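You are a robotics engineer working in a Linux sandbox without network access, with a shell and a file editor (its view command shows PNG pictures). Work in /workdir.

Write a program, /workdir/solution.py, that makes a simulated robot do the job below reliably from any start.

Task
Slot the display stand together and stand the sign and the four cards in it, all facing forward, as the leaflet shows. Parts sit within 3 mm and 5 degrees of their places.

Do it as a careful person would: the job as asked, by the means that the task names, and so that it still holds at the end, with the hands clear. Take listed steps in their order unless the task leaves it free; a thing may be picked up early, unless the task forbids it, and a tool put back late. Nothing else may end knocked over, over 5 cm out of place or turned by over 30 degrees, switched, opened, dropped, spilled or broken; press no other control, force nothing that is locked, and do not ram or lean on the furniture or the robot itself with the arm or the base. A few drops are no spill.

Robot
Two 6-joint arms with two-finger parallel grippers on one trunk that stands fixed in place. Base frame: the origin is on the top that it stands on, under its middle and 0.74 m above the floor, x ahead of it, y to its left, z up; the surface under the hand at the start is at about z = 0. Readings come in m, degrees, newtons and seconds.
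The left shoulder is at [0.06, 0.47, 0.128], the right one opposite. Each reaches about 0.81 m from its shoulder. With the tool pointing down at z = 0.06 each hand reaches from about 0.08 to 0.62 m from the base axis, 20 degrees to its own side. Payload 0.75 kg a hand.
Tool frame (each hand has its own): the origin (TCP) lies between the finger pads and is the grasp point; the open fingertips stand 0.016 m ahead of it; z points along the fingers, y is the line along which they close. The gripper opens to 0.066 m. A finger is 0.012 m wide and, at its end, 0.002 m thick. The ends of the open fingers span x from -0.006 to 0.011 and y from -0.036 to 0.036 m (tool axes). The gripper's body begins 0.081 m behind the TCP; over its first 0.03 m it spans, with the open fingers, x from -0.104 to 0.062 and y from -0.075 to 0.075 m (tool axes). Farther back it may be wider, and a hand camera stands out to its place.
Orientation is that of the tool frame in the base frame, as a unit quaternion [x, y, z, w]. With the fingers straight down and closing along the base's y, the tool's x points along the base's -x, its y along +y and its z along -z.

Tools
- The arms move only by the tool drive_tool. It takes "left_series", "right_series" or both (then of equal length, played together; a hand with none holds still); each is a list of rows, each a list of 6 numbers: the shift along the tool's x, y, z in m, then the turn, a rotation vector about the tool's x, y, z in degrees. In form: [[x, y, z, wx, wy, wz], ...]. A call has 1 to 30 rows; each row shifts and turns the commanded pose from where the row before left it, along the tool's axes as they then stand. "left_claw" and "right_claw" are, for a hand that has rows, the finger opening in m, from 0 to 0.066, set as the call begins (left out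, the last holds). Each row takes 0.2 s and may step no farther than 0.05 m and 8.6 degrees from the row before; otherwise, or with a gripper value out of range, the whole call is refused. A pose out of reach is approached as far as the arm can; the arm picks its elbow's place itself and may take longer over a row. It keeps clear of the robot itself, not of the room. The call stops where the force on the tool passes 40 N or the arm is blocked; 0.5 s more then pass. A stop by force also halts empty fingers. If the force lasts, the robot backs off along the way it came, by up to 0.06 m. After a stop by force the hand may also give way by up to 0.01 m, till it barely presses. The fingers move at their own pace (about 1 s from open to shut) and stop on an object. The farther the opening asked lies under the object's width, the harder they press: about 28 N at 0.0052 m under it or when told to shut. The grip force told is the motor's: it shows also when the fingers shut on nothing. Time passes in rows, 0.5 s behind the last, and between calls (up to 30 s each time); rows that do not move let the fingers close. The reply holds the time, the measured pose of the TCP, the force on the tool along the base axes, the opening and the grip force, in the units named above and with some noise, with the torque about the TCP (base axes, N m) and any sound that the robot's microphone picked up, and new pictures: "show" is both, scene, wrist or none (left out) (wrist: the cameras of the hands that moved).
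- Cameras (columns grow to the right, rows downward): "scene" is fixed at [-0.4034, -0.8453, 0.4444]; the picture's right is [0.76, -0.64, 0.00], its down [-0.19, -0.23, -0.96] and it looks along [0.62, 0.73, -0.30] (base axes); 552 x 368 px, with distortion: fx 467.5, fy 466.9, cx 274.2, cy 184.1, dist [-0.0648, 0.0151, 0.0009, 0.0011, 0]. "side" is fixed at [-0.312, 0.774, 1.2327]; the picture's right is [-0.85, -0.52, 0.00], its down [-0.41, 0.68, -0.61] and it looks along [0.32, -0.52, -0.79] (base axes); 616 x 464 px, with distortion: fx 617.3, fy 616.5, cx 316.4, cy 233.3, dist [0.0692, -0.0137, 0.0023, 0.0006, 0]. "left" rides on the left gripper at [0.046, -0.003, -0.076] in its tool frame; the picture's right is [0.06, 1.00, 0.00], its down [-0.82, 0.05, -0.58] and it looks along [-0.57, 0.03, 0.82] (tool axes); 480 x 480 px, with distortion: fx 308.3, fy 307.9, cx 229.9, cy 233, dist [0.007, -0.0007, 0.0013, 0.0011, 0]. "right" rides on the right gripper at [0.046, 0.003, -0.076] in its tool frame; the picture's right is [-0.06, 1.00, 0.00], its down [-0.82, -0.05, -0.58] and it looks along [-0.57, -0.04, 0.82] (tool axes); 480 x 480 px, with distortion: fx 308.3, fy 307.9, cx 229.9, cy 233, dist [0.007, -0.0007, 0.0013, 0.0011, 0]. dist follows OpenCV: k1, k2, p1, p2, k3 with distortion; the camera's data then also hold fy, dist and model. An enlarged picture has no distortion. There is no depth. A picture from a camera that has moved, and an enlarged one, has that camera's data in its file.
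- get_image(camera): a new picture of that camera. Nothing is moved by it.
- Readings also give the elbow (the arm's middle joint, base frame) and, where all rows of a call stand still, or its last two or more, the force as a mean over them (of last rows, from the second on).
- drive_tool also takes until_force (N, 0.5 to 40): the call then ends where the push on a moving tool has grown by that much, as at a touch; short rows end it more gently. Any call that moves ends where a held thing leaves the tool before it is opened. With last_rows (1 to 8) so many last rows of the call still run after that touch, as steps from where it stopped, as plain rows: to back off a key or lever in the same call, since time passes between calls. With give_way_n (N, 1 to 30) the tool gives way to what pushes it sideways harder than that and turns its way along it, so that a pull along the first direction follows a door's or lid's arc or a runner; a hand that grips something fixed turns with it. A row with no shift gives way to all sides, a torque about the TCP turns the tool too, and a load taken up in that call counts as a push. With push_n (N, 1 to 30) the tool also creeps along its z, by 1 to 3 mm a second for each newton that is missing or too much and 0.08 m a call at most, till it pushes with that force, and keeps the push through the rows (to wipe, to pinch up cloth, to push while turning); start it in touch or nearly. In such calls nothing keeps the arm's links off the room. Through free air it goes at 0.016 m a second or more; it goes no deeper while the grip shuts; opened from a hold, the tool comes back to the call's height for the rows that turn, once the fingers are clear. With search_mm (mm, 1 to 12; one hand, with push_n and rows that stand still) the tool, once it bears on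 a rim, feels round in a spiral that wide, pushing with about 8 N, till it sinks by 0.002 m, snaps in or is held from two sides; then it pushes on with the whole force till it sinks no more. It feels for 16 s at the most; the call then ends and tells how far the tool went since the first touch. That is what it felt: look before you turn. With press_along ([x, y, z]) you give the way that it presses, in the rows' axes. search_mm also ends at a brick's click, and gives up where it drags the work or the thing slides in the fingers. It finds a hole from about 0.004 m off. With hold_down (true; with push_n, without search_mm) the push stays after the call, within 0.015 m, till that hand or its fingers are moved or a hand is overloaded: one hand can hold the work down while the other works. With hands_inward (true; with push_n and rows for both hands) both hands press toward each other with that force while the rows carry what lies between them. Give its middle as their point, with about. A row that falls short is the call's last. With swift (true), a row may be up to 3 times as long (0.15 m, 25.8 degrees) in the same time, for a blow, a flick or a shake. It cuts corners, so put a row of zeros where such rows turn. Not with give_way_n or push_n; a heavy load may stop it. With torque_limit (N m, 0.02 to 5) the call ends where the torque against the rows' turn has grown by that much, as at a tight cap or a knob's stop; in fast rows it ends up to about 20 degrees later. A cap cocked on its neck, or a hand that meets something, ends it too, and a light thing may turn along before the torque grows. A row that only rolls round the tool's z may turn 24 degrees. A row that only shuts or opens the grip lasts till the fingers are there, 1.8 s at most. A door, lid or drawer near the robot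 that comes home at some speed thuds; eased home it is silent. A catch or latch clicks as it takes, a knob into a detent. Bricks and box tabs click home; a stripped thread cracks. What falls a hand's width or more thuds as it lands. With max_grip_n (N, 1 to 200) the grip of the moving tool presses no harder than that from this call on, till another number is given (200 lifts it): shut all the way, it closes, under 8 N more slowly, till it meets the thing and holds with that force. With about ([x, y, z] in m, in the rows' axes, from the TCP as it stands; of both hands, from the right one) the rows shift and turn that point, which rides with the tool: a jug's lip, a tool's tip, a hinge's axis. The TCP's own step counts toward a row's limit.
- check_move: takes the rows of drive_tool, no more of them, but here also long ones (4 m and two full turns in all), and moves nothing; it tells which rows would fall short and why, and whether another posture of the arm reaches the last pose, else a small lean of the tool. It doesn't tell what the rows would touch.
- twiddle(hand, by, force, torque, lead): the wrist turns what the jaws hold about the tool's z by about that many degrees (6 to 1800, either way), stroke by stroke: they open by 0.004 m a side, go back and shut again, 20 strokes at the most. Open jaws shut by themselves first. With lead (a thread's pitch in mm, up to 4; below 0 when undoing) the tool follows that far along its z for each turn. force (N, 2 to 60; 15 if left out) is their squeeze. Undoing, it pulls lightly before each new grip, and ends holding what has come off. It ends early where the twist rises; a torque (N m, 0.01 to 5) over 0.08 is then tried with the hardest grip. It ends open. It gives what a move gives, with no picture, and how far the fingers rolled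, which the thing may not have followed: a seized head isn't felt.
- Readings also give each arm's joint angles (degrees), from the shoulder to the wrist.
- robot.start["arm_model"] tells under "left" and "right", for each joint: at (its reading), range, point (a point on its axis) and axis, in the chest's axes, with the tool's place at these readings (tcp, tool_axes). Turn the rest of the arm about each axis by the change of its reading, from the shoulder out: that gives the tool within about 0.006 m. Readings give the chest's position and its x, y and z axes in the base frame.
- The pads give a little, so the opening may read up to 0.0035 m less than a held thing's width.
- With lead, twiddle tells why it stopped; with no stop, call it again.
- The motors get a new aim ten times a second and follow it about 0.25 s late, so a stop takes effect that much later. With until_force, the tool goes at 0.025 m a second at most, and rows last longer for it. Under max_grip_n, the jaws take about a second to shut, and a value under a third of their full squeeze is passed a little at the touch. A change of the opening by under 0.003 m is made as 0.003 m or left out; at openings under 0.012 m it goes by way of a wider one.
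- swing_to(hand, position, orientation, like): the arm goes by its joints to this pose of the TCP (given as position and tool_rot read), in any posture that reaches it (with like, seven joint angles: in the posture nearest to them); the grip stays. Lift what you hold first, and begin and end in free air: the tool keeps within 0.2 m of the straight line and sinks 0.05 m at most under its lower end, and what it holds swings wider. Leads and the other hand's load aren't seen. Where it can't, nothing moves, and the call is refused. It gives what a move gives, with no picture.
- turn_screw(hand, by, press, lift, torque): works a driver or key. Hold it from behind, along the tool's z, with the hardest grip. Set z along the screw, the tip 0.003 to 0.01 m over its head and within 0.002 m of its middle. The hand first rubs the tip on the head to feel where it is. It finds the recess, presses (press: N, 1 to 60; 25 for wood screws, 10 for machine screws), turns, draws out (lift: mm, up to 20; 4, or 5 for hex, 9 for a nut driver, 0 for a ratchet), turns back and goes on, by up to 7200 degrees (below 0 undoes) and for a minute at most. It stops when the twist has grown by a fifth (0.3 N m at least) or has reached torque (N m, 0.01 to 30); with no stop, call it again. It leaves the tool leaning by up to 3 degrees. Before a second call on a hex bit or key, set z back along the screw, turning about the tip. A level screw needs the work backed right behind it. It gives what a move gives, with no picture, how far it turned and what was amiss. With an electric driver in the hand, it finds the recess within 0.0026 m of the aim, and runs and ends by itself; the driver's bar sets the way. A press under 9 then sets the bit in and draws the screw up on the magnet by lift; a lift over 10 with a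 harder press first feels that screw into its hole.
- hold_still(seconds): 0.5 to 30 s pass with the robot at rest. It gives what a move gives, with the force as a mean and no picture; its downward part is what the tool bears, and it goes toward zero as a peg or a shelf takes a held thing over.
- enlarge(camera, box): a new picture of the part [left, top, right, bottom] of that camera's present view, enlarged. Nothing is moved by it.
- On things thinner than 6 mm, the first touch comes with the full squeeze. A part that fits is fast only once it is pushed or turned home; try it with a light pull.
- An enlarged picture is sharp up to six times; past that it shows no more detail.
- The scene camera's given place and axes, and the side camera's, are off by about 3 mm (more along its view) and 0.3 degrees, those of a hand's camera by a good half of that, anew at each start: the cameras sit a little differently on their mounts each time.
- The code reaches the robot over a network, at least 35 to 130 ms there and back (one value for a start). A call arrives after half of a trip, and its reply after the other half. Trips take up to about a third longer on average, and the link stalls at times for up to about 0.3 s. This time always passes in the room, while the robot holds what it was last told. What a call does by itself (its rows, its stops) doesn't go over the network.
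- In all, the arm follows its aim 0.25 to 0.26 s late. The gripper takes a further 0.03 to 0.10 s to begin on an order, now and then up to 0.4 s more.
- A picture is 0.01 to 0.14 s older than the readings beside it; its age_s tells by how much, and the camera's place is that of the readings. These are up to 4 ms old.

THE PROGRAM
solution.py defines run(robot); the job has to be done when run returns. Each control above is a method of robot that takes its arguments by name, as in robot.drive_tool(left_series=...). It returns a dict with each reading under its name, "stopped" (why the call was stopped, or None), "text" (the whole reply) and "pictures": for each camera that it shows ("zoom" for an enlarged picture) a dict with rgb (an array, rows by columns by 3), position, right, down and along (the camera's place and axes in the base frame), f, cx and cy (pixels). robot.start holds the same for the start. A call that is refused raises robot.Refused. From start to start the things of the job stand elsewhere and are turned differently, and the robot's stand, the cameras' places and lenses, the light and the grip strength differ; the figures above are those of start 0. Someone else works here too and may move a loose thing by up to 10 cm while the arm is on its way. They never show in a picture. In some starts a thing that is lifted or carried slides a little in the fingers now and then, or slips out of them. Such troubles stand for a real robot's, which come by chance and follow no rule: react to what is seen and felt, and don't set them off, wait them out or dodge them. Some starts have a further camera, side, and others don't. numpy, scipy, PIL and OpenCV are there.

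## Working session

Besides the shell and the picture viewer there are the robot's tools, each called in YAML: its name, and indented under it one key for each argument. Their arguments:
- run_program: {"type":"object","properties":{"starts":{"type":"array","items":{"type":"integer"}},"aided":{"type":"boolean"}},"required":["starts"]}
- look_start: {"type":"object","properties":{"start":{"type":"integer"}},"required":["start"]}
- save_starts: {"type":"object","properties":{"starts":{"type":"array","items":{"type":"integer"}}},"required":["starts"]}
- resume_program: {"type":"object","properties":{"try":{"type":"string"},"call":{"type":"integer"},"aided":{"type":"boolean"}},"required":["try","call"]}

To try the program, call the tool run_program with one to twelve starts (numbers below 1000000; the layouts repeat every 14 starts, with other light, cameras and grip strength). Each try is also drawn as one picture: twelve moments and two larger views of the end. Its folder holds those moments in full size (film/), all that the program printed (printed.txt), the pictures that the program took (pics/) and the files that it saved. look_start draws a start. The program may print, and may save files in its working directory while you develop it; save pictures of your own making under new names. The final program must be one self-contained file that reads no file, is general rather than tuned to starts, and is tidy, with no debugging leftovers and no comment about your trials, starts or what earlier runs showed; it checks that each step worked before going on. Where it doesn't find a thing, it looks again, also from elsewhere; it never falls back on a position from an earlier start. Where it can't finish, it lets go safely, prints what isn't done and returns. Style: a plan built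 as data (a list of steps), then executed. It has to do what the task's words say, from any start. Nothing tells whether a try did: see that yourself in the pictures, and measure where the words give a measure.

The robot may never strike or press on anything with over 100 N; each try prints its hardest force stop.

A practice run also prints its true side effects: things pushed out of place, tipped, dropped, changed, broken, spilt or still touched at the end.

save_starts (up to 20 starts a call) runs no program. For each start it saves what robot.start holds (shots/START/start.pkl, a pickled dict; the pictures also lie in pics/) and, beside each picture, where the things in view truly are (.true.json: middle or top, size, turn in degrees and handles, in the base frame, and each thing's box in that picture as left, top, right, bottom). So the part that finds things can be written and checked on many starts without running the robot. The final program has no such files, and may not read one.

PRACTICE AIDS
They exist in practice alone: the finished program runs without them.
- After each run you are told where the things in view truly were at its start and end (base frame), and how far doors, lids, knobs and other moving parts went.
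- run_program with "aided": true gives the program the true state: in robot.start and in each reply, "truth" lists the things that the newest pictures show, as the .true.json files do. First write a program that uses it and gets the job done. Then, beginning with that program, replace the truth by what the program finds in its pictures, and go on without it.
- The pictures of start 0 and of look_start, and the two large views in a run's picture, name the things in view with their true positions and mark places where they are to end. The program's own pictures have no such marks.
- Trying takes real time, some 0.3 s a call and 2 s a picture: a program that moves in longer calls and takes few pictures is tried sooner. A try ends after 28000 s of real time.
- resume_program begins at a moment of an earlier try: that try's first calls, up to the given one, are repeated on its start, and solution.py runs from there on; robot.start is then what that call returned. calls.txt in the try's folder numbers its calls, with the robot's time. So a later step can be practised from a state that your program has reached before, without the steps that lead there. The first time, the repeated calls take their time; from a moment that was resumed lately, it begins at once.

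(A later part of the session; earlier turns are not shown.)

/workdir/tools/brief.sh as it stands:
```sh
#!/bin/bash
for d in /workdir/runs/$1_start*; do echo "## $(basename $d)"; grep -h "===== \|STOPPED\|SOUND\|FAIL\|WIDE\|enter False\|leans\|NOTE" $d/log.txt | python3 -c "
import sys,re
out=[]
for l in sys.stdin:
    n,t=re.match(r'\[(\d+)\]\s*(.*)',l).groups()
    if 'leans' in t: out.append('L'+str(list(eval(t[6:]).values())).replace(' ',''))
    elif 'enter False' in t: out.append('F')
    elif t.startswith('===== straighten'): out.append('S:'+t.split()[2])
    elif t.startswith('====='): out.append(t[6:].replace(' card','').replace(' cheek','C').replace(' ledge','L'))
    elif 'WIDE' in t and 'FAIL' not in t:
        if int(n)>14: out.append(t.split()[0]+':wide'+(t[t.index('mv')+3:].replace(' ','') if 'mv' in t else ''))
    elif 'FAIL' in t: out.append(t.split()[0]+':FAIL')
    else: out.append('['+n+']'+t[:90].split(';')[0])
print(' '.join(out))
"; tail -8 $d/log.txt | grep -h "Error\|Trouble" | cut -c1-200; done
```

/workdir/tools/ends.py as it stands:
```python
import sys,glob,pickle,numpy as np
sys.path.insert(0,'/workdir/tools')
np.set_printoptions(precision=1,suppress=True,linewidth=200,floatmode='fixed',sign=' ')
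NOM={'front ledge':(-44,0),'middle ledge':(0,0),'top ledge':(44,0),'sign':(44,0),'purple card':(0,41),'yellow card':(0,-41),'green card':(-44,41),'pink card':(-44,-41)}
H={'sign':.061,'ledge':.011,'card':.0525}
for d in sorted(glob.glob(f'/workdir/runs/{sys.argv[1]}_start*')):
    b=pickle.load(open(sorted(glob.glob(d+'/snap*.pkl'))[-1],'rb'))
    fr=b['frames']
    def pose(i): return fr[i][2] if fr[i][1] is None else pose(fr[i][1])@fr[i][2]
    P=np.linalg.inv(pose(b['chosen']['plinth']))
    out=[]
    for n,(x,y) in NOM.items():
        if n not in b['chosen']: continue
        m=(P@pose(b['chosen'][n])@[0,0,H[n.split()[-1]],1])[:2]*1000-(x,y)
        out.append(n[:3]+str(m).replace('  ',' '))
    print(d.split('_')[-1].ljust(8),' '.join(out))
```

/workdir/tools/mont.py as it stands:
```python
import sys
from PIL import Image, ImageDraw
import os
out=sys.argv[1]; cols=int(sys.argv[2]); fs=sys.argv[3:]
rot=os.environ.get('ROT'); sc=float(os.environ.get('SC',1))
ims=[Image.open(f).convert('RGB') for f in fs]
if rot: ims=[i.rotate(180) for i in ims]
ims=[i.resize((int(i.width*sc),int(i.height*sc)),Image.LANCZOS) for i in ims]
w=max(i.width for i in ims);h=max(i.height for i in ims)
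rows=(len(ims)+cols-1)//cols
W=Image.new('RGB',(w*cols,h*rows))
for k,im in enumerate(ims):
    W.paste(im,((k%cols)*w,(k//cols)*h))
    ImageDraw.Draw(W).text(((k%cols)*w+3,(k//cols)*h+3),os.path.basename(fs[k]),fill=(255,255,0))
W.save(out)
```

run_program:
  starts: [69,70,71,72,73,74,75,76,77,78,79,80]

```text
start 69: the program ran to its end; ended at 639 s after 437 calls; force stops 0; side effects: none; picture: runs/029_start69/film.png
truly, at the start (base frame, m): oak plinth middle [0.197, 0.001, 0.01], turned -83.0 degrees; stepped cheek middle [0.198, 0.288, 0.054], turned -90.0 degrees; stepped cheek middle [0.198, 0.218, 0.054], turned -90.0 degrees; slotted ledge middle [-0.014, 0.259, 0.019], turned -89.0 degrees; slotted ledge middle [0.042, 0.254, 0.019], turned -92.0 degrees; slotted ledge middle [0.098, 0.25, 0.019], turned -89.0 degrees; green stall card middle [0.088, -0.299, 0.061], turned -88.0 degrees; pink stall card middle [0.015, -0.195, 0.061], turned -88.0 degrees; purple stall card middle [0.018, -0.301, 0.061], turned -88.0 degrees; yellow stall card middle [0.085, -0.193, 0.061], turned -88.0 degrees; stall sign middle [0.16, -0.244, 0.069], turned -88.0 degrees; display stand leaflet middle [0.505, 0.13, 0.133], turned -91.0 degrees; lantern post middle [0.305, -0.517, 0.065], turned -90.0 degrees; purple lantern panel middle [0.356, -0.545, 0.057], turned -90.0 degrees; green lantern panel middle [0.39, -0.545, 0.057], turned -90.0 degrees; lantern post middle [0.25, -0.517, 0.065], turned -90.0 degrees
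truly, at the end (base frame, m): oak plinth middle [0.197, 0.001, 0.01], turned -83.0 degrees; stepped cheek middle [0.19, 0.061, 0.054], turned -83.0 degrees; stepped cheek middle [0.204, -0.058, 0.054], turned -83.0 degrees; slotted ledge middle [0.241, 0.007, 0.098], turned -84.0 degrees; slotted ledge middle [0.197, 0.001, 0.068], turned -83.0 degrees; slotted ledge middle [0.153, -0.003, 0.038], turned -83.0 degrees; green stall card middle [0.148, 0.037, 0.09], turned -83.0 degrees; pink stall card middle [0.158, -0.044, 0.09], turned -83.0 degrees; purple stall card middle [0.192, 0.042, 0.12], turned -83.0 degrees; yellow stall card middle [0.202, -0.039, 0.12], turned -83.0 degrees; stall sign middle [0.239, 0.007, 0.158], turned -84.0 degrees; stall card rack middle [0.088, -0.247, 0.01], turned -88.0 degrees; stand parts board middle [0.118, 0.254, 0.01], turned -90.0 degrees; green t-shirt middle [0.304, -0.292, 0.023], its own corners (two of the hem, then the upper outer ends) [[0.215, -0.312, 0.002], [0.285, -0.371, 0.015], [0.359, -0.38, 0.011], [0.269, -0.191, 0.001]], the middle of its top edge [0.411, -0.325, 0.014], 24% lying open; lantern post middle [0.25, -0.517, 0.065], turned -90.0 degrees; crescent type block middle [0.249, 0.429, 0.02], turned -86.0 degrees
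The stand is together, with the sign and the four cards in it.

start 70: the program ran to its end; ended at 541 s after 373 calls; force stops 0; side effects: none; picture: runs/029_start70/film.png
truly, at the start (base frame, m): oak plinth middle [0.183, -0.014, 0.01], turned -104.0 degrees; stepped cheek middle [0.191, 0.271, 0.054], turned -87.0 degrees; stepped cheek middle [0.195, 0.201, 0.054], turned -87.0 degrees; slotted ledge middle [-0.019, 0.23, 0.019], turned -86.0 degrees; slotted ledge middle [0.037, 0.228, 0.019], turned -89.0 degrees; slotted ledge middle [0.093, 0.227, 0.019], turned -86.0 degrees; green stall card middle [0.077, -0.311, 0.061], turned -96.0 degrees; pink stall card middle [0.019, -0.198, 0.061], turned -96.0 degrees; purple stall card middle [0.008, -0.304, 0.061], turned -96.0 degrees; yellow stall card middle [0.089, -0.206, 0.061], turned -96.0 degrees; stall sign middle [0.156, -0.267, 0.069], turned -96.0 degrees; lantern post middle [0.305, -0.517, 0.065], turned -90.0 degrees; purple lantern panel middle [0.356, -0.545, 0.057], turned -90.0 degrees; green lantern panel middle [0.39, -0.545, 0.057], turned -90.0 degrees; letter i type block middle [0.377, 0.495, 0.02], turned -98.0 degrees; lantern post middle [0.25, -0.517, 0.065], turned -90.0 degrees
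truly, at the end (base frame, m): oak plinth middle [0.183, -0.013, 0.01], turned -104.0 degrees; stepped cheek middle [0.198, 0.045, 0.054], turned -104.0 degrees; stepped cheek middle [0.168, -0.071, 0.054], turned -104.0 degrees; slotted ledge middle [0.225, -0.024, 0.098], turned -105.0 degrees; slotted ledge middle [0.183, -0.013, 0.068], turned -105.0 degrees; slotted ledge middle [0.141, -0.002, 0.038], turned -105.0 degrees; green stall card middle [0.151, 0.038, 0.09], turned -105.0 degrees; pink stall card middle [0.13, -0.041, 0.09], turned -105.0 degrees; purple stall card middle [0.194, 0.027, 0.12], turned -105.0 degrees; yellow stall card middle [0.172, -0.053, 0.12], turned -105.0 degrees; stall sign middle [0.226, -0.024, 0.158], turned -105.0 degrees; stall card rack middle [0.086, -0.26, 0.01], turned -96.0 degrees; stand parts board middle [0.113, 0.233, 0.01], turned -87.0 degrees; green t-shirt middle [0.304, -0.292, 0.023], its own corners (two of the hem, then the upper outer ends) [[0.215, -0.312, 0.002], [0.285, -0.371, 0.015], [0.359, -0.38, 0.011], [0.269, -0.191, 0.001]], the middle of its top edge [0.411, -0.325, 0.014], 24% lying open; lantern post middle [0.25, -0.517, 0.065], turned -90.0 degrees; lantern post middle [0.305, -0.517, 0.065], turned -90.0 degrees
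The stand is together, with the sign and the four cards in it.

start 71: the program ran to its end; ended at 530 s after 384 calls; force stops 0; side effects: none; picture: runs/029_start71/film.png
truly, at the start (base frame, m): oak plinth middle [0.156, -0.006, 0.01], turned -93.0 degrees; stepped cheek middle [0.212, 0.275, 0.054], turned -88.0 degrees; stepped cheek middle [0.215, 0.205, 0.054], turned -88.0 degrees; slotted ledge middle [0.001, 0.236, 0.019], turned -87.0 degrees; slotted ledge middle [0.057, 0.234, 0.019], turned -90.0 degrees; slotted ledge middle [0.113, 0.232, 0.019], turned -86.0 degrees; green stall card middle [0.072, -0.296, 0.061], turned -97.0 degrees; pink stall card middle [0.015, -0.183, 0.061], turned -97.0 degrees; purple stall card middle [0.002, -0.288, 0.061], turned -97.0 degrees; yellow stall card middle [0.084, -0.191, 0.061], turned -97.0 degrees; stall sign middle [0.151, -0.252, 0.069], turned -97.0 degrees; letter i type block middle [0.377, 0.495, 0.02], turned -98.0 degrees; letter b type block middle [0.377, 0.429, 0.02], turned -96.0 degrees; brass wedge middle [0.441, 0.495, 0.018], turned -95.0 degrees; lantern post middle [0.305, -0.517, 0.065], turned -90.0 degrees; green t-shirt middle [0.304, -0.292, 0.023], its own corners (two of the hem, then the upper outer ends) [[0.215, -0.312, 0.002], [0.285, -0.371, 0.015], [0.359, -0.38, 0.011], [0.269, -0.191, 0.001]], the middle of its top edge [0.411, -0.325, 0.014], 24% lying open
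truly, at the end (base frame, m): oak plinth middle [0.157, -0.003, 0.01], turned -93.0 degrees; stepped cheek middle [0.16, 0.057, 0.054], turned -93.0 degrees; stepped cheek middle [0.155, -0.063, 0.054], turned -93.0 degrees; slotted ledge middle [0.201, -0.005, 0.098], turned -92.0 degrees; slotted ledge middle [0.158, -0.003, 0.068], turned -92.0 degrees; slotted ledge middle [0.114, -0.001, 0.038], turned -93.0 degrees; green stall card middle [0.116, 0.041, 0.09], turned -93.0 degrees; pink stall card middle [0.113, -0.042, 0.09], turned -93.0 degrees; purple stall card middle [0.16, 0.038, 0.12], turned -92.0 degrees; yellow stall card middle [0.156, -0.045, 0.12], turned -93.0 degrees; stall sign middle [0.202, -0.006, 0.158], turned -92.0 degrees; stall card rack middle [0.081, -0.246, 0.01], turned -96.0 degrees; stand parts board middle [0.133, 0.237, 0.01], turned -88.0 degrees; green t-shirt middle [0.304, -0.292, 0.023], its own corners (two of the hem, then the upper outer ends) [[0.215, -0.312, 0.002], [0.285, -0.371, 0.015], [0.359, -0.38, 0.011], [0.269, -0.191, 0.001]], the middle of its top edge [0.411, -0.325, 0.014], 24% lying open; lantern post middle [0.25, -0.517, 0.065], turned -90.0 degrees; crescent type block middle [0.249, 0.429, 0.02], turned -86.0 degrees
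The stand is together, with the sign and the four cards in it.

start 72: the program ran to its end; ended at 562 s after 395 calls; force stops 0; side effects: none; picture: runs/029_start72/film.png
truly, at the start (base frame, m): oak plinth middle [0.14, 0.015, 0.01], turned -96.0 degrees; stepped cheek middle [0.211, 0.293, 0.054], turned -86.0 degrees; stepped cheek middle [0.216, 0.223, 0.054], turned -86.0 degrees; slotted ledge middle [0.002, 0.248, 0.019], turned -85.0 degrees; slotted ledge middle [0.058, 0.247, 0.019], turned -88.0 degrees; slotted ledge middle [0.114, 0.247, 0.019], turned -84.0 degrees; green stall card middle [0.07, -0.305, 0.061], turned -92.0 degrees; pink stall card middle [0.004, -0.197, 0.061], turned -92.0 degrees; purple stall card middle [0.0, -0.303, 0.061], turned -92.0 degrees; yellow stall card middle [0.074, -0.199, 0.061], turned -92.0 degrees; stall sign middle [0.146, -0.255, 0.069], turned -92.0 degrees; lantern post middle [0.305, -0.517, 0.065], turned -90.0 degrees; purple lantern panel middle [0.356, -0.545, 0.057], turned -90.0 degrees; green lantern panel middle [0.39, -0.545, 0.057], turned -90.0 degrees; lantern post middle [0.305, -0.573, 0.065], turned -90.0 degrees; lantern post middle [0.25, -0.517, 0.065], turned -90.0 degrees
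truly, at the end (base frame, m): oak plinth middle [0.141, 0.015, 0.01], turned -96.0 degrees; stepped cheek middle [0.147, 0.074, 0.054], turned -96.0 degrees; stepped cheek middle [0.135, -0.045, 0.054], turned -96.0 degrees; slotted ledge middle [0.185, 0.01, 0.098], turned -96.0 degrees; slotted ledge middle [0.142, 0.014, 0.068], turned -96.0 degrees; slotted ledge middle [0.098, 0.018, 0.038], turned -96.0 degrees; green stall card middle [0.102, 0.059, 0.09], turned -96.0 degrees; pink stall card middle [0.094, -0.023, 0.09], turned -96.0 degrees; purple stall card middle [0.146, 0.055, 0.12], turned -96.0 degrees; yellow stall card middle [0.138, -0.027, 0.12], turned -96.0 degrees; stall sign middle [0.185, 0.009, 0.158], turned -96.0 degrees; stall card rack middle [0.075, -0.254, 0.01], turned -92.0 degrees; stand parts board middle [0.134, 0.253, 0.01], turned -86.0 degrees; green t-shirt middle [0.304, -0.292, 0.023], its own corners (two of the hem, then the upper outer ends) [[0.215, -0.312, 0.002], [0.285, -0.371, 0.015], [0.359, -0.38, 0.011], [0.269, -0.191, 0.001]], the middle of its top edge [0.411, -0.325, 0.014], 24% lying open; lantern post middle [0.25, -0.517, 0.065], turned -90.0 degrees; crescent type block middle [0.249, 0.429, 0.02], turned -86.0 degrees
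The stand is together, with the sign and the four cards in it.

start 73: the program ran to its end; ended at 588 s after 392 calls; force stops 0; side effects: none; picture: runs/029_start73/film.png
truly, at the start (base frame, m): oak plinth middle [0.179, 0.002, 0.01], turned -87.0 degrees; stepped cheek middle [0.191, 0.281, 0.054], turned -86.0 degrees; stepped cheek middle [0.196, 0.211, 0.054], turned -86.0 degrees; slotted ledge middle [-0.018, 0.236, 0.019], turned -85.0 degrees; slotted ledge middle [0.038, 0.236, 0.019], turned -88.0 degrees; slotted ledge middle [0.094, 0.235, 0.019], turned -85.0 degrees; green stall card middle [0.072, -0.312, 0.061], turned -93.0 degrees; pink stall card middle [0.007, -0.202, 0.061], turned -93.0 degrees; purple stall card middle [0.002, -0.308, 0.061], turned -93.0 degrees; yellow stall card middle [0.077, -0.206, 0.061], turned -93.0 degrees; stall sign middle [0.148, -0.262, 0.069], turned -93.0 degrees; letter i type block middle [0.377, 0.495, 0.02], turned -98.0 degrees; letter b type block middle [0.377, 0.429, 0.02], turned -96.0 degrees; brass wedge middle [0.441, 0.495, 0.018], turned -95.0 degrees; letter m type block middle [0.313, 0.495, 0.02], turned -87.0 degrees; type board middle [0.345, 0.462, 0.004], turned -90.0 degrees
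truly, at the end (base frame, m): oak plinth middle [0.179, 0.002, 0.01], turned -87.0 degrees; stepped cheek middle [0.175, 0.062, 0.054], turned -87.0 degrees; stepped cheek middle [0.182, -0.058, 0.054], turned -87.0 degrees; slotted ledge middle [0.223, 0.005, 0.098], turned -87.0 degrees; slotted ledge middle [0.179, 0.002, 0.068], turned -87.0 degrees; slotted ledge middle [0.135, 0.0, 0.038], turned -87.0 degrees; green stall card middle [0.132, 0.041, 0.09], turned -87.0 degrees; pink stall card middle [0.137, -0.041, 0.09], turned -87.0 degrees; purple stall card middle [0.177, 0.044, 0.12], turned -87.0 degrees; yellow stall card middle [0.181, -0.039, 0.12], turned -87.0 degrees; stall sign middle [0.224, 0.005, 0.158], turned -87.0 degrees; stall card rack middle [0.075, -0.26, 0.01], turned -93.0 degrees; stand parts board middle [0.114, 0.241, 0.01], turned -86.0 degrees; green t-shirt middle [0.304, -0.292, 0.023], its own corners (two of the hem, then the upper outer ends) [[0.215, -0.312, 0.002], [0.285, -0.371, 0.015], [0.359, -0.38, 0.011], [0.269, -0.191, 0.001]], the middle of its top edge [0.411, -0.325, 0.014], 24% lying open; lantern post middle [0.25, -0.517, 0.065], turned -90.0 degrees; crescent type block middle [0.249, 0.429, 0.02], turned -86.0 degrees
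front ledge, attempt 1: the front ledge is not where it was
The stand is together, with the sign and the four cards in it.

start 74: the program ran to its end; ended at 698 s after 512 calls; force stops 0; side effects: none; picture: runs/029_start74/film.png
truly, at the start (base frame, m): oak plinth middle [0.164, -0.014, 0.01], turned -82.0 degrees; stepped cheek middle [0.191, 0.269, 0.054], turned -89.0 degrees; stepped cheek middle [0.192, 0.199, 0.054], turned -89.0 degrees; slotted ledge middle [-0.021, 0.235, 0.019], turned -88.0 degrees; slotted ledge middle [0.035, 0.232, 0.019], turned -91.0 degrees; slotted ledge middle [0.091, 0.229, 0.019], turned -88.0 degrees; green stall card middle [0.061, -0.304, 0.061], turned -94.0 degrees; pink stall card middle [-0.001, -0.193, 0.061], turned -94.0 degrees; purple stall card middle [-0.009, -0.299, 0.061], turned -94.0 degrees; yellow stall card middle [0.069, -0.198, 0.061], turned -94.0 degrees; stall sign middle [0.138, -0.257, 0.069], turned -94.0 degrees; letter i type block middle [0.377, 0.495, 0.02], turned -98.0 degrees; letter b type block middle [0.377, 0.429, 0.02], turned -96.0 degrees; brass wedge middle [0.441, 0.495, 0.018], turned -95.0 degrees; green t-shirt middle [0.304, -0.292, 0.023], its own corners (two of the hem, then the upper outer ends) [[0.215, -0.312, 0.002], [0.285, -0.371, 0.015], [0.359, -0.38, 0.011], [0.269, -0.191, 0.001]], the middle of its top edge [0.411, -0.325, 0.014], 24% lying open; letter m type block middle [0.313, 0.495, 0.02], turned -87.0 degrees
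truly, at the end (base frame, m): oak plinth middle [0.164, -0.011, 0.01], turned -82.0 degrees; stepped cheek middle [0.156, 0.048, 0.054], turned -82.0 degrees; stepped cheek middle [0.172, -0.071, 0.054], turned -82.0 degrees; slotted ledge middle [0.208, -0.006, 0.098], turned -82.0 degrees; slotted ledge middle [0.165, -0.011, 0.068], turned -82.0 degrees; slotted ledge middle [0.121, -0.017, 0.038], turned -82.0 degrees; green stall card middle [0.115, 0.024, 0.09], turned -82.0 degrees; pink stall card middle [0.127, -0.057, 0.09], turned -82.0 degrees; purple stall card middle [0.159, 0.028, 0.12], turned -82.0 degrees; yellow stall card middle [0.17, -0.052, 0.12], turned -82.0 degrees; stall sign middle [0.207, -0.006, 0.158], turned -82.0 degrees; stall card rack middle [0.068, -0.254, 0.01], turned -95.0 degrees; stand parts board middle [0.11, 0.235, 0.01], turned -89.0 degrees; green t-shirt middle [0.304, -0.292, 0.023], its own corners (two of the hem, then the upper outer ends) [[0.215, -0.312, 0.002], [0.285, -0.371, 0.015], [0.359, -0.38, 0.011], [0.269, -0.191, 0.001]], the middle of its top edge [0.411, -0.325, 0.014], 24% lying open; lantern post middle [0.25, -0.517, 0.065], turned -90.0 degrees; crescent type block middle [0.249, 0.429, 0.02], turned -86.0 degrees
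The stand is together, with the sign and the four cards in it.

start 75: the program ran to its end; ended at 542 s after 380 calls; force stops 0; side effects: none; picture: runs/029_start75/film.png
truly, at the start (base frame, m): oak plinth middle [0.174, -0.01, 0.01], turned -87.0 degrees; stepped cheek middle [0.212, 0.268, 0.054], turned -97.0 degrees; stepped cheek middle [0.204, 0.198, 0.054], turned -97.0 degrees; slotted ledge middle [-0.002, 0.262, 0.019], turned -96.0 degrees; slotted ledge middle [0.053, 0.251, 0.019], turned -99.0 degrees; slotted ledge middle [0.108, 0.241, 0.019], turned -95.0 degrees; green stall card middle [0.061, -0.31, 0.061], turned -93.0 degrees; pink stall card middle [-0.003, -0.2, 0.061], turned -93.0 degrees; purple stall card middle [-0.009, -0.306, 0.061], turned -93.0 degrees; yellow stall card middle [0.067, -0.204, 0.061], turned -93.0 degrees; stall sign middle [0.138, -0.261, 0.069], turned -93.0 degrees; lantern post middle [0.305, -0.517, 0.065], turned -90.0 degrees; green lantern panel middle [0.39, -0.545, 0.057], turned -90.0 degrees; purple lantern panel middle [0.424, -0.545, 0.057], turned -90.0 degrees; purple lantern panel middle [0.356, -0.545, 0.057], turned -90.0 degrees; green lantern panel middle [0.458, -0.545, 0.057], turned -90.0 degrees
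truly, at the end (base frame, m): oak plinth middle [0.174, -0.01, 0.01], turned -87.0 degrees; stepped cheek middle [0.171, 0.05, 0.054], turned -87.0 degrees; stepped cheek middle [0.177, -0.07, 0.054], turned -87.0 degrees; slotted ledge middle [0.219, -0.008, 0.098], turned -87.0 degrees; slotted ledge middle [0.175, -0.01, 0.068], turned -87.0 degrees; slotted ledge middle [0.131, -0.012, 0.038], turned -87.0 degrees; green stall card middle [0.129, 0.03, 0.09], turned -87.0 degrees; pink stall card middle [0.133, -0.053, 0.09], turned -87.0 degrees; purple stall card middle [0.173, 0.032, 0.12], turned -87.0 degrees; yellow stall card middle [0.177, -0.051, 0.12], turned -87.0 degrees; stall sign middle [0.217, -0.008, 0.158], turned -87.0 degrees; stall card rack middle [0.066, -0.257, 0.01], turned -93.0 degrees; stand parts board middle [0.129, 0.243, 0.01], turned -97.0 degrees; green t-shirt middle [0.304, -0.292, 0.023], its own corners (two of the hem, then the upper outer ends) [[0.215, -0.312, 0.002], [0.285, -0.371, 0.015], [0.359, -0.38, 0.011], [0.269, -0.191, 0.001]], the middle of its top edge [0.411, -0.325, 0.014], 24% lying open; lantern post middle [0.25, -0.517, 0.065], turned -90.0 degrees; lantern post middle [0.305, -0.517, 0.065], turned -90.0 degrees
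The stand is together, with the sign and the four cards in it.

start 76: the program ran to its end; ended at 642 s after 458 calls; force stops 0; side effects: none; picture: runs/029_start76/film.png
truly, at the start (base frame, m): oak plinth middle [0.181, -0.008, 0.01], turned -95.0 degrees; stepped cheek middle [0.202, 0.289, 0.054], turned -83.0 degrees; stepped cheek middle [0.21, 0.219, 0.054], turned -83.0 degrees; slotted ledge middle [-0.005, 0.231, 0.019], turned -82.0 degrees; slotted ledge middle [0.051, 0.234, 0.019], turned -85.0 degrees; slotted ledge middle [0.107, 0.237, 0.019], turned -81.0 degrees; green stall card middle [0.08, -0.312, 0.061], turned -88.0 degrees; pink stall card middle [0.007, -0.208, 0.061], turned -88.0 degrees; purple stall card middle [0.011, -0.314, 0.061], turned -88.0 degrees; yellow stall card middle [0.077, -0.206, 0.061], turned -88.0 degrees; stall sign middle [0.152, -0.256, 0.069], turned -88.0 degrees; letter i type block middle [0.377, 0.495, 0.02], turned -98.0 degrees; letter b type block middle [0.377, 0.429, 0.02], turned -96.0 degrees; brass wedge middle [0.441, 0.495, 0.018], turned -95.0 degrees; letter m type block middle [0.313, 0.495, 0.02], turned -87.0 degrees; letter a type block middle [0.313, 0.429, 0.02], turned -93.0 degrees
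truly, at the end (base frame, m): oak plinth middle [0.181, -0.008, 0.01], turned -95.0 degrees; stepped cheek middle [0.187, 0.052, 0.054], turned -96.0 degrees; stepped cheek middle [0.176, -0.068, 0.054], turned -96.0 degrees; slotted ledge middle [0.225, -0.012, 0.098], turned -96.0 degrees; slotted ledge middle [0.182, -0.008, 0.068], turned -96.0 degrees; slotted ledge middle [0.138, -0.003, 0.038], turned -96.0 degrees; green stall card middle [0.142, 0.037, 0.09], turned -96.0 degrees; pink stall card middle [0.134, -0.044, 0.09], turned -96.0 degrees; purple stall card middle [0.185, 0.033, 0.12], turned -96.0 degrees; yellow stall card middle [0.178, -0.049, 0.12], turned -96.0 degrees; stall sign middle [0.226, -0.013, 0.158], turned -96.0 degrees; stall card rack middle [0.082, -0.259, 0.01], turned -88.0 degrees; stand parts board middle [0.126, 0.244, 0.01], turned -83.0 degrees; green t-shirt middle [0.304, -0.292, 0.023], its own corners (two of the hem, then the upper outer ends) [[0.215, -0.312, 0.002], [0.285, -0.371, 0.015], [0.359, -0.38, 0.011], [0.269, -0.191, 0.001]], the middle of its top edge [0.411, -0.325, 0.014], 24% lying open; lantern post middle [0.25, -0.517, 0.065], turned -90.0 degrees; crescent type block middle [0.249, 0.429, 0.02], turned -86.0 degrees
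The stand is together, with the sign and the four cards in it.

start 77: the program ran to its end; ended at 624 s after 431 calls; force stops 0; side effects: none; picture: runs/029_start77/film.png
truly, at the start (base frame, m): oak plinth middle [0.165, -0.013, 0.01], turned -89.0 degrees; stepped cheek middle [0.209, 0.27, 0.054], turned -94.0 degrees; stepped cheek middle [0.204, 0.2, 0.054], turned -94.0 degrees; slotted ledge middle [-0.005, 0.253, 0.019], turned -93.0 degrees; slotted ledge middle [0.051, 0.245, 0.019], turned -96.0 degrees; slotted ledge middle [0.106, 0.238, 0.019], turned -92.0 degrees; green stall card middle [0.081, -0.311, 0.061], turned -97.0 degrees; pink stall card middle [0.024, -0.198, 0.061], turned -97.0 degrees; purple stall card middle [0.012, -0.303, 0.061], turned -97.0 degrees; yellow stall card middle [0.094, -0.206, 0.061], turned -97.0 degrees; stall sign middle [0.16, -0.268, 0.069], turned -97.0 degrees; letter i type block middle [0.377, 0.495, 0.02], turned -98.0 degrees; letter b type block middle [0.377, 0.429, 0.02], turned -96.0 degrees; brass wedge middle [0.441, 0.495, 0.018], turned -95.0 degrees; letter m type block middle [0.313, 0.495, 0.02], turned -87.0 degrees; letter a type block middle [0.313, 0.429, 0.02], turned -93.0 degrees
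truly, at the end (base frame, m): oak plinth middle [0.166, -0.015, 0.01], turned -89.0 degrees; stepped cheek middle [0.164, 0.045, 0.054], turned -89.0 degrees; stepped cheek middle [0.167, -0.075, 0.054], turned -89.0 degrees; slotted ledge middle [0.209, -0.014, 0.098], turned -89.0 degrees; slotted ledge middle [0.165, -0.014, 0.068], turned -89.0 degrees; slotted ledge middle [0.122, -0.015, 0.038], turned -89.0 degrees; green stall card middle [0.12, 0.026, 0.09], turned -89.0 degrees; pink stall card middle [0.123, -0.056, 0.09], turned -89.0 degrees; purple stall card middle [0.165, 0.027, 0.12], turned -89.0 degrees; yellow stall card middle [0.166, -0.055, 0.12], turned -89.0 degrees; stall sign middle [0.21, -0.015, 0.158], turned -89.0 degrees; stall card rack middle [0.09, -0.259, 0.01], turned -97.0 degrees; stand parts board middle [0.127, 0.241, 0.01], turned -94.0 degrees; green t-shirt middle [0.304, -0.292, 0.023], its own corners (two of the hem, then the upper outer ends) [[0.215, -0.312, 0.002], [0.285, -0.371, 0.015], [0.359, -0.38, 0.011], [0.269, -0.191, 0.001]], the middle of its top edge [0.411, -0.325, 0.014], 24% lying open; lantern post middle [0.25, -0.517, 0.065], turned -90.0 degrees; lantern post middle [0.305, -0.517, 0.065], turned -90.0 degrees
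The stand is together, with the sign and the four cards in it.

start 78: the program ran to its end; ended at 613 s after 434 calls; force stops 0; side effects: none; picture: runs/029_start78/film.png
truly, at the start (base frame, m): oak plinth middle [0.151, -0.011, 0.01], turned -90.0 degrees; stepped cheek middle [0.196, 0.266, 0.054], turned -91.0 degrees; stepped cheek middle [0.195, 0.196, 0.054], turned -91.0 degrees; slotted ledge middle [-0.017, 0.239, 0.019], turned -90.0 degrees; slotted ledge middle [0.039, 0.234, 0.019], turned -93.0 degrees; slotted ledge middle [0.095, 0.229, 0.019], turned -90.0 degrees; green stall card middle [0.064, -0.301, 0.061], turned -93.0 degrees; pink stall card middle [0.0, -0.191, 0.061], turned -93.0 degrees; purple stall card middle [-0.006, -0.297, 0.061], turned -93.0 degrees; yellow stall card middle [0.07, -0.195, 0.061], turned -93.0 degrees; stall sign middle [0.14, -0.252, 0.069], turned -93.0 degrees; lantern post middle [0.305, -0.517, 0.065], turned -90.0 degrees; letter i type block middle [0.377, 0.495, 0.02], turned -98.0 degrees; letter b type block middle [0.377, 0.429, 0.02], turned -96.0 degrees; brass wedge middle [0.441, 0.495, 0.018], turned -95.0 degrees; lantern post middle [0.25, -0.517, 0.065], turned -90.0 degrees
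truly, at the end (base frame, m): oak plinth middle [0.151, -0.011, 0.01], turned -90.0 degrees; stepped cheek middle [0.15, 0.049, 0.054], turned -90.0 degrees; stepped cheek middle [0.15, -0.071, 0.054], turned -90.0 degrees; slotted ledge middle [0.195, -0.011, 0.098], turned -90.0 degrees; slotted ledge middle [0.151, -0.011, 0.068], turned -90.0 degrees; slotted ledge middle [0.107, -0.011, 0.038], turned -90.0 degrees; green stall card middle [0.107, 0.031, 0.09], turned -90.0 degrees; pink stall card middle [0.107, -0.052, 0.09], turned -90.0 degrees; purple stall card middle [0.151, 0.031, 0.12], turned -90.0 degrees; yellow stall card middle [0.151, -0.051, 0.12], turned -90.0 degrees; stall sign middle [0.195, -0.011, 0.158], turned -90.0 degrees; stall card rack middle [0.069, -0.249, 0.01], turned -93.0 degrees; stand parts board middle [0.115, 0.233, 0.01], turned -91.0 degrees; green t-shirt middle [0.304, -0.292, 0.023], its own corners (two of the hem, then the upper outer ends) [[0.215, -0.312, 0.002], [0.285, -0.371, 0.015], [0.359, -0.38, 0.011], [0.269, -0.191, 0.001]], the middle of its top edge [0.411, -0.325, 0.014], 24% lying open; lantern post middle [0.25, -0.517, 0.065], turned -90.0 degrees; crescent type block middle [0.249, 0.429, 0.02], turned -86.0 degrees
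The stand is together, with the sign and the four cards in it.

start 79: the program ran to its end; ended at 584 s after 403 calls; force stops 0; side effects: none; picture: runs/029_start79/film.png
truly, at the start (base frame, m): oak plinth middle [0.185, -0.006, 0.01], turned -90.0 degrees; stepped cheek middle [0.195, 0.28, 0.054], turned -85.0 degrees; stepped cheek middle [0.201, 0.21, 0.054], turned -85.0 degrees; slotted ledge middle [-0.014, 0.231, 0.019], turned -84.0 degrees; slotted ledge middle [0.042, 0.232, 0.019], turned -87.0 degrees; slotted ledge middle [0.099, 0.232, 0.019], turned -84.0 degrees; green stall card middle [0.062, -0.303, 0.061], turned -94.0 degrees; pink stall card middle [0.0, -0.192, 0.061], turned -94.0 degrees; purple stall card middle [-0.008, -0.298, 0.061], turned -94.0 degrees; yellow stall card middle [0.07, -0.198, 0.061], turned -94.0 degrees; stall sign middle [0.139, -0.256, 0.069], turned -94.0 degrees; purple lantern panel middle [0.424, -0.545, 0.057], turned -90.0 degrees; letter i type block middle [0.377, 0.495, 0.02], turned -98.0 degrees; green lantern panel middle [0.39, -0.545, 0.057], turned -90.0 degrees; letter b type block middle [0.377, 0.429, 0.02], turned -96.0 degrees; green lantern panel middle [0.458, -0.545, 0.057], turned -90.0 degrees
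truly, at the end (base frame, m): oak plinth middle [0.185, -0.006, 0.01], turned -90.0 degrees; stepped cheek middle [0.185, 0.054, 0.054], turned -90.0 degrees; stepped cheek middle [0.186, -0.066, 0.054], turned -90.0 degrees; slotted ledge middle [0.23, -0.006, 0.098], turned -90.0 degrees; slotted ledge middle [0.186, -0.006, 0.068], turned -90.0 degrees; slotted ledge middle [0.142, -0.006, 0.038], turned -89.0 degrees; green stall card middle [0.141, 0.036, 0.09], turned -89.0 degrees; pink stall card middle [0.142, -0.047, 0.09], turned -89.0 degrees; purple stall card middle [0.185, 0.036, 0.12], turned -90.0 degrees; yellow stall card middle [0.186, -0.046, 0.12], turned -90.0 degrees; stall sign middle [0.229, -0.006, 0.158], turned -90.0 degrees; stall card rack middle [0.068, -0.251, 0.01], turned -94.0 degrees; stand parts board middle [0.118, 0.238, 0.01], turned -85.0 degrees; green t-shirt middle [0.304, -0.292, 0.023], its own corners (two of the hem, then the upper outer ends) [[0.215, -0.312, 0.002], [0.285, -0.371, 0.015], [0.359, -0.38, 0.011], [0.269, -0.191, 0.001]], the middle of its top edge [0.411, -0.325, 0.014], 24% lying open; lantern post middle [0.25, -0.517, 0.065], turned -90.0 degrees; crescent type block middle [0.249, 0.429, 0.02], turned -86.0 degrees
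The stand is together, with the sign and the four cards in it.

start 80: the program ran to its end; ended at 568 s after 408 calls; force stops 0; side effects: none; picture: runs/029_start80/film.png
truly, at the start (base frame, m): oak plinth middle [0.165, -0.002, 0.01], turned -86.0 degrees; stepped cheek middle [0.212, 0.28, 0.054], turned -88.0 degrees; stepped cheek middle [0.215, 0.21, 0.054], turned -88.0 degrees; slotted ledge middle [0.002, 0.242, 0.019], turned -87.0 degrees; slotted ledge middle [0.058, 0.24, 0.019], turned -90.0 degrees; slotted ledge middle [0.114, 0.238, 0.019], turned -87.0 degrees; green stall card middle [0.097, -0.294, 0.061], turned -89.0 degrees; pink stall card middle [0.024, -0.189, 0.061], turned -89.0 degrees; purple stall card middle [0.027, -0.295, 0.061], turned -89.0 degrees; yellow stall card middle [0.094, -0.188, 0.061], turned -89.0 degrees; stall sign middle [0.169, -0.239, 0.069], turned -89.0 degrees; display stand leaflet middle [0.546, -0.118, 0.133], turned -92.0 degrees; green t-shirt middle [0.304, -0.292, 0.023], its own corners (two of the hem, then the upper outer ends) [[0.215, -0.312, 0.002], [0.285, -0.371, 0.015], [0.359, -0.38, 0.011], [0.269, -0.191, 0.001]], the middle of its top edge [0.411, -0.325, 0.014], 24% lying open; stand parts board middle [0.134, 0.242, 0.01], turned -88.0 degrees; lantern post middle [0.305, -0.517, 0.065], turned -90.0 degrees; lantern post middle [0.25, -0.517, 0.065], turned -90.0 degrees
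truly, at the end (base frame, m): oak plinth middle [0.165, -0.001, 0.01], turned -86.0 degrees; stepped cheek middle [0.161, 0.059, 0.054], turned -86.0 degrees; stepped cheek middle [0.17, -0.061, 0.054], turned -86.0 degrees; slotted ledge middle [0.209, 0.002, 0.098], turned -86.0 degrees; slotted ledge middle [0.165, -0.001, 0.068], turned -86.0 degrees; slotted ledge middle [0.122, -0.004, 0.038], turned -86.0 degrees; green stall card middle [0.119, 0.037, 0.09], turned -86.0 degrees; pink stall card middle [0.125, -0.044, 0.09], turned -86.0 degrees; purple stall card middle [0.163, 0.04, 0.12], turned -86.0 degrees; yellow stall card middle [0.169, -0.042, 0.12], turned -86.0 degrees; stall sign middle [0.208, 0.003, 0.158], turned -86.0 degrees; stall card rack middle [0.096, -0.241, 0.01], turned -89.0 degrees; stand parts board middle [0.134, 0.243, 0.01], turned -88.0 degrees; green t-shirt middle [0.304, -0.292, 0.023], its own corners (two of the hem, then the upper outer ends) [[0.215, -0.312, 0.002], [0.285, -0.371, 0.015], [0.359, -0.38, 0.011], [0.269, -0.191, 0.001]], the middle of its top edge [0.411, -0.325, 0.014], 24% lying open; lantern post middle [0.25, -0.517, 0.065], turned -90.0 degrees; crescent type block middle [0.249, 0.429, 0.02], turned -86.0 degrees
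Not done: purple card
```

```bash
cd /workdir && tools/brief.sh 029 | sed 's/NOTE The stand is together.*/OK/'; python3 tools/ends.py 029
```

```text
## 029_start69
rightC leftC frontL middleL topL sign purple look38:wide[-1.1,4.8,1.8,0.9,-1.0,0.4] yellow green pink look53:wide[-3.6,2.0,0.9,0.4,-0.3,0.5] finish look59:wide[-1.5,0.3,-0.9,0.3,3.2,-0.6] look60:wide[-2.0,0.4,1.1,0.3,1.3,0.3] L[-5.6,6.2,1.4,3.5,-0.3] S:sign look67:wide[-0.2,-0.1,2.0,-0.5,-0.1,-0.6] L[-0.0,6.2,1.3,3.9,-0.2] S:green L[-0.2,6.2,1.1,-0.7,-0.3] S:yellow L[1.4,6.4,0.7,-0.5,-0.3] S:purple look91:wide[-0.2,-0.1,-1.3,-0.0,0.4,-0.5] L[2.0,0.4,0.4,-0.5,-0.3] S:sign L[-1.0,0.4,0.3,-0.6,-0.4] [437]OK
## 029_start70
rightC leftC frontL middleL look26:wide[-0.1,-0.1,0.3,-0.8,-0.1,-0.1] topL sign purple yellow green pink finish look59:wide[0.4,-0.7,0.9,0.0,-0.2,0.4] look61:wide[-1.4,0.5,-1.3,-0.3,1.5,-0.7] L[-1.6,-0.4,0.4,2.6,0.1] S:sign L[0.9,-0.1,0.3,3.0,0.2] S:green L[1.1,-0.0,0.3,0.2,0.3] [373]OK
## 029_start71
rightC leftC frontL middleL topL look29:wide[-0.7,-0.4,-13.0,-0.8,-0.2,-0.2] sign look33:wide[4.4,-2.1,1.3,0.0,0.0,-0.2] purple yellow green F F pink finish L[-0.4,-0.4,0.3,-0.3,0.9] [384]OK
## 029_start72
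rightC leftC frontL look20:FAIL look21:wide[-0.4,-0.1,0.1,0.1,0.2,0.0] middleL topL sign purple yellow green look52:wide[-0.7,0.2,0.3,-0.1,0.2,-0.1] pink look54:wide[-2.3,-1.8,0.5,0.1,0.0,0.2] finish L[0.0,0.4,-5.0,2.1,-0.3] S:green look68:wide[-1.1,-0.3,0.1,-0.0,-0.0,-0.8] L[0.0,0.5,-4.9,-0.1,-0.0] S:yellow L[0.2,0.4,0.3,-0.2,-0.3] [395]OK
## 029_start73
rightC leftC frontL look18:FAIL [73]NOTE front ledge, attempt 1: the front ledge is not where it was recover middleL topL sign look36:wide[4.0,3.6,-0.2,0.1,-0.2,-0.2] purple yellow green pink look56:wide[-2.9,-0.6,0.5,0.1,-0.1,0.3] finish look62:wide[0.3,-0.4,-1.0,0.4,0.0,1.2] L[-5.2,0.1,0.5,-0.4,2.2] S:sign L[0.7,0.2,0.3,-0.5,2.8] S:pink L[0.9,0.1,0.3,-0.4,-0.3] [392]OK
## 029_start74
rightC leftC frontL middleL topL sign look36:wide[0.6,0.8,-0.1,0.8,-0.1,-0.0] F look38:wide[0.1,0.9,0.1,0.8,0.3,-0.0] F look39:wide[-0.8,1.0,0.1,0.2,-0.1,0.0] purple F yellow green look57:wide[-0.2,-1.1,0.4,-0.6,0.3,0.2] pink finish look65:wide[1.2,-1.1,0.5,0.1,-0.2,0.0] L[-5.1,-0.1,0.2,4.9,-0.3] S:sign L[1.5,-0.0,0.1,4.9,-0.3] S:green L[1.4,0.1,0.0,-0.2,-0.2] S:sign L[-1.1,0.0,-0.0,-0.3,-0.2] [512]OK
## 029_start75
rightC leftC frontL middleL F topL sign look35:wide[3.7,3.8,0.4,0.2,0.3,-0.4] purple yellow green pink finish look62:wide[1.0,-0.0,1.2,-0.4,-0.8,0.1] L[-5.3,-0.1,-0.0,-0.1,-0.2] S:sign L[1.5,-0.1,0.0,-0.1,-0.2] S:sign L[-0.6,-0.0,0.1,-0.1,-0.2] [380]OK
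## 029_start76
rightC leftC frontL middleL topL sign purple yellow green pink look54:wide[0.3,1.0,-9.1,0.3,-0.1,-0.1] finish look60:wide[1.4,0.2,0.2,1.0,0.0,-0.2] L[-0.2,2.6,-0.3,2.6,1.6] S:pink L[-0.1,2.9,-0.3,2.8,-0.4] S:green L[0.0,3.6,-0.5,-0.4,-0.4] S:purple look84:wide[1.2,-1.0,-1.0,-0.0,-0.5,0.8] L[1.7,-0.1,-0.4,-0.4,-0.5] S:sign L[-3.3,-0.2,-0.4,-0.5,-0.5] S:sign L[1.0,-0.1,-0.3,-0.4,-0.5] [458]OK
## 029_start77
rightC F leftC frontL middleL topL sign look37:wide[-0.8,0.6,0.1,0.0,0.0,0.1] purple yellow green F pink finish L[5.5,-0.1,0.4,-0.1,0.0] S:sign L[3.1,-0.1,0.3,-0.1,-0.2] S:sign L[-2.8,0.0,0.3,-0.1,-0.2] S:sign L[0.6,0.1,0.2,-0.1,-0.3] [431]OK
## 029_start78
rightC leftC frontL middleL topL sign purple yellow green pink finish L[-5.2,0.0,0.3,-0.2,1.0] S:sign look66:wide[-1.7,0.0,-0.1,-0.1,-4.9,-0.8] L[-4.9,0.0,0.2,-0.3,1.2] S:sign L[0.2,0.1,0.1,-0.3,1.6] S:pink L[0.2,0.1,0.1,-0.3,-0.2] [434]OK
## 029_start79
rightC leftC frontL middleL topL sign look36:wide[0.2,5.2,-0.0,3.2,0.2,0.0] F purple yellow green pink finish L[1.8,5.7,0.3,-0.3,-0.6] S:purple L[2.0,0.2,0.2,-0.3,-0.2] S:sign L[-0.6,0.2,0.3,-0.3,-0.2] [403]OK
## 029_start80
rightC leftC frontL middleL topL sign purple yellow green pink finish L[2.1,-4.9,-4.2,-0.2,0.1] S:yellow L[2.3,-4.9,0.6,-0.2,-0.1] S:purple L[2.6,0.9,0.7,-0.2,-0.2] S:sign look84:wide[2.9,-1.3,-0.3,0.2,-0.6,-1.1] L[-1.0,0.3,0.7,-0.3,-0.2] [408]NOTE Not done: purple card
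start69  fro[-0.3 0.4] mid[-0.3 0.1] top[-0.4 -0.1] sig[-2.1 0.5] pur[-0.3 -0.3] yel[-0.8 0.0] gre[-0.5 0.4] pin[-0.2 0.9]
start70  fro[ 0.3 0.3] mid[-0.2 0.2] top[ 0.0 0.0] sig[ 0.8 -0.7] pur[ 0.9 -0.7] yel[-0.6 0.2] gre[ 0.1 0.3] pin[ 0.3 0.5]
start71  fro[ 0.4 0.0] mid[ 0.2 -0.2] top[ 0.3 0.1] sig[-0.3 -0.6] pur[ 0.6 0.6] yel[ 0.5 -0.3] gre[ 0.6 0.6] pin[ 1.6 0.3]
start72  fro[ 0.7 -0.6] mid[ 0.6 -0.7] top[ 0.4 -0.6] sig[-1.4 -1.6] pur[ 1.0 -0.9] yel[ 1.0 -0.2] gre[ 0.5 -0.8] pin[ 1.0 -1.0]
start73  fro[-0.3 -0.1] mid[-0.1 0.1] top[ 0.0 0.3] sig[ 0.4 0.6] pur[ 0.7 -0.8] yel[ 0.1 0.6] gre[-0.7 0.7] pin[-0.5 0.5]
start74  fro[ 0.6 0.4] mid[ 0.5 -0.2] top[ 0.1 -0.1] sig[-1.7 -0.3] pur[ 1.5 -2.3] yel[ 0.6 0.4] gre[ 0.2 0.8] pin[ 0.6 1.1]
start75  fro[ 0.2 0.1] mid[ 0.2 -0.0] top[ 0.1 0.1] sig[-1.6 0.2] pur[ 0.5 0.5] yel[ 0.6 0.8] gre[ 0.5 0.8] pin[ 0.4 0.3]
start76  fro[ 0.3 0.2] mid[ 0.0 -0.3] top[-0.1 -0.4] sig[ 0.8 -1.1] pur[ 0.7 -1.7] yel[ 0.6 0.5] gre[ 0.3 -0.2] pin[-0.1 1.0]
start77  fro[-0.1 -0.2] mid[-0.3 0.1] top[-0.6 -0.3] sig[-0.5 -0.8] pur[-0.0 -0.0] yel[-0.7 0.8] gre[-0.6 0.1] pin[ 0.1 0.1]
start78  fro[ 0.0 -0.1] mid[-0.2 0.3] top[-0.3 0.2] sig[-0.4 0.6] pur[ 0.3 0.3] yel[ 0.3 1.1] gre[ 0.4 0.6] pin[-0.1 -0.4]
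start79  fro[-0.0 -0.1] mid[ 0.0 -0.0] top[-0.1 -0.3] sig[-1.7 -0.8] pur[-0.2 0.3] yel[ 0.4 0.8] gre[-0.7 0.6] pin[ 0.4 0.1]
start80  fro[ 0.3 0.1] mid[-0.0 0.1] top[-0.3 0.1] sig[-1.8 0.4] pur[ 3.0 -1.5] yel[ 0.0 0.3] gre[-0.2 0.3] pin[ 0.3 0.8]
```

```bash
cd /workdir && sed -n '/===== finish/,$p' runs/029_start80/log.txt | grep "look\|leans\|=====" | grep "purp\|leans\|====" | cut -c1-220; cat scratch/z.py; cat tools/replay.py
```

```text
[340] ===== finish
[344] look59 OK 0.9s z2=2 plin:67/165 chee:67/62 chee:62/49 ledg:69/154 ledg:72/63 ledg:65/60 *purp:69/87 mv [0.2, 0.1, -0.0, -0.0, -1.4, -0.0]
[344]   leans {'sign': 2.1, 'purple card': -4.9, 'yellow card': -4.2, 'green card': -0.2, 'pink card': 0.1}
[344] ===== straighten yellow card
[362] look67 OK 1.0s z2=1 plin:68/165 chee:68/55 chee:53/50 ledg:69/155 ledg:73/66 ledg:61/58 *purp:65/86 mv [0.0, 0.0, -0.1, -0.0, 0.1, -0.1]
[362]   leans {'sign': 2.3, 'purple card': -4.9, 'yellow card': 0.6, 'green card': -0.2, 'pink card': -0.1}
[362] ===== straighten purple card
[366] look71 OK 0.3s z2=3 plin:49/21 chee:68/61 ledg:61/50 ledg:82/96 *ledg:77/100 *purp:83/152 mv [0.1, 0.3, 0.3, 0.1, -0.0, 0.2]
[375] look72 OK 0.4s z2=4 plin:43/20 chee:66/60 ledg:68/54 *ledg:80/94 ledg:78/105 *purp:89/139 mv [0.4, -0.0, -0.0, 0.0, -2.9, 0.0]
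[378] look73 OK 0.4s z2=1 plin:40/21 chee:72/63 ledg:67/55 *ledg:80/99 ledg:79/106 *purp:87/140 mv [0.1, 0.1, 0.1, -0.0, -1.4, 0.1]
[381] look74 OK 0.3s z2=1 plin:40/22 chee:70/64 ledg:67/55 *ledg:83/107 ledg:78/106 *purp:85/125 mv [0.1, 0.0, 0.0, -0.0, 0.3, 0.1]
[387] look76 OK 0.7s z2=5 plin:69/165 chee:70/57 chee:51/50 ledg:69/154 ledg:72/65 ledg:69/57 *purp:69/90 mv [-0.1, -0.1, 0.3, -0.1, 0.5, -0.3]
[387]   leans {'sign': 2.6, 'purple card': 0.9, 'yellow card': 0.7, 'green card': -0.2, 'pink card': -0.2}
[387] ===== straighten sign
[408] look84 OK 0.6s z2=4 WIDE plin:70/165 chee:68/57 chee:58/49 ledg:69/157 ledg:72/72 ledg:64/54 *purp:75/91 mv [2.9, -1.3, -0.3, 0.2, -0.6, -1.1]
[408]   leans {'sign': -1.0, 'purple card': 0.3, 'yellow card': 0.7, 'green card': -0.3, 'pink card': -0.2}
import sys
exec(open('/workdir/tools/replay.py').read())
run=sys.argv[1]; ims=[]
def draw(s,bodies,scene,box,k):
    x0,y0,w,h=box
    im=cv2.resize(s.raw[y0:y0+h,x0:x0+w],None,fx=k,fy=k,interpolation=cv2.INTER_CUBIC).copy()
    for b in bodies:
        e=visible_edges(s,b,scene,9)
        for u in e['pixels']:
            cv2.circle(im,tuple(np.int32(np.round(((u-(x0,y0))+.5)*k))),2,(255,0,0) if 'card' in b.name or 'sign' in b.name else (0,200,0),-1)
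    return im[::-1,::-1]
for n in map(int,sys.argv[2:]):
    j,shots,wanted,doubts=load(run,n)
    f=j.world.best_fit(shots,wanted,doubts); print(n,line(f,wanted)); f.place(f.state)
    ims.append(draw(shots[0],f.bodies,j.world.scene,(140,50,240,130),4))
    ims.append(draw(shots[1],f.bodies,j.world.scene,(170,20,120,170),4))
    a=j.arms['right']; print(' mount',six(twist(inverse(a.mount)@a.camera.local)),'err',a.joints.errors/DEG, 'hand',six(twist(a.hand.local)))
    print(' card in cam', apply(inverse(a.camera.pose)@wanted[0].pose,[[0,0,0],[0,0,.1]])*1000)
H=[np.concatenate([np.pad(ims[i],((0,160),(0,0),(0,0))),ims[i+1]],1) for i in range(0,len(ims),2)]
Image.fromarray(np.concatenate(H,0)).save('/workdir/scratch/m.jpg',quality=92)
import glob,pickle,sys,json,time,re
for _f in sorted(glob.glob('/workdir/src/*.py')): exec(open(_f).read())
from PIL import Image
np.set_printoptions(precision=2, suppress=True, linewidth=220, floatmode='fixed', sign=' ')
_d=open('/workdir/tools/dev.py').read(); exec(_d[_d.index('def six('):_d.index('def wrap(')]); exec(_d[_d.index('def frames_of('):_d.index('def dump_state(')]); exec(_d[_d.index('def fill('):_d.index('def restore(')])
def sheet(ims,cols,out,sc=1):
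    h=max(i.shape[0] for i in ims); w=max(i.shape[1] for i in ims); rows=(len(ims)+cols-1)//cols
    W=np.zeros((h*rows,w*cols,3),np.uint8)
    for k,i in enumerate(ims): W[(k//cols)*h:(k//cols)*h+i.shape[0],(k%cols)*w:(k%cols)*w+i.shape[1]]=i
    if sc!=1: W=cv2.resize(W,None,fx=sc,fy=sc,interpolation=cv2.INTER_AREA if sc<1 else cv2.INTER_CUBIC)
    Image.fromarray(W).save(out)
def load(run,n):
    b=pickle.load(open(f'{run}/look{n:03d}.pkl','rb'))
    class R: start=b['start']
    j=Job(R); fr=fill(j,b); shots=[]
    for c,f,ce,png in b['shots']:
        rgb=cv2.imdecode(png,1); s=Shot(dict(f=f,cx=ce[0],cy=ce[1],rgb=rgb),fr[c]); s.raw=rgb; shots.append(s)
    return j,shots,[fr[i] for i in b['wanted']],[[fr[a] if type(a) is int else a for a in d] for d in b['doubts']]
def line(f,wanted=()): return f'score={f.score:.0f} z2={f.state @ f.state:.0f} '+' '.join(f"{'*' if b in wanted else ''}{b.name[:4]}:{f.support[b] * 100:.0f}/{f.seen[b]}" for b in f.bodies)
```

```bash
cd /workdir && python3 tools/mont.py scratch/m.jpg 1 runs/029_start80/look076.jpg runs/029_start80/look084.jpg
```

```text
(no output)
```

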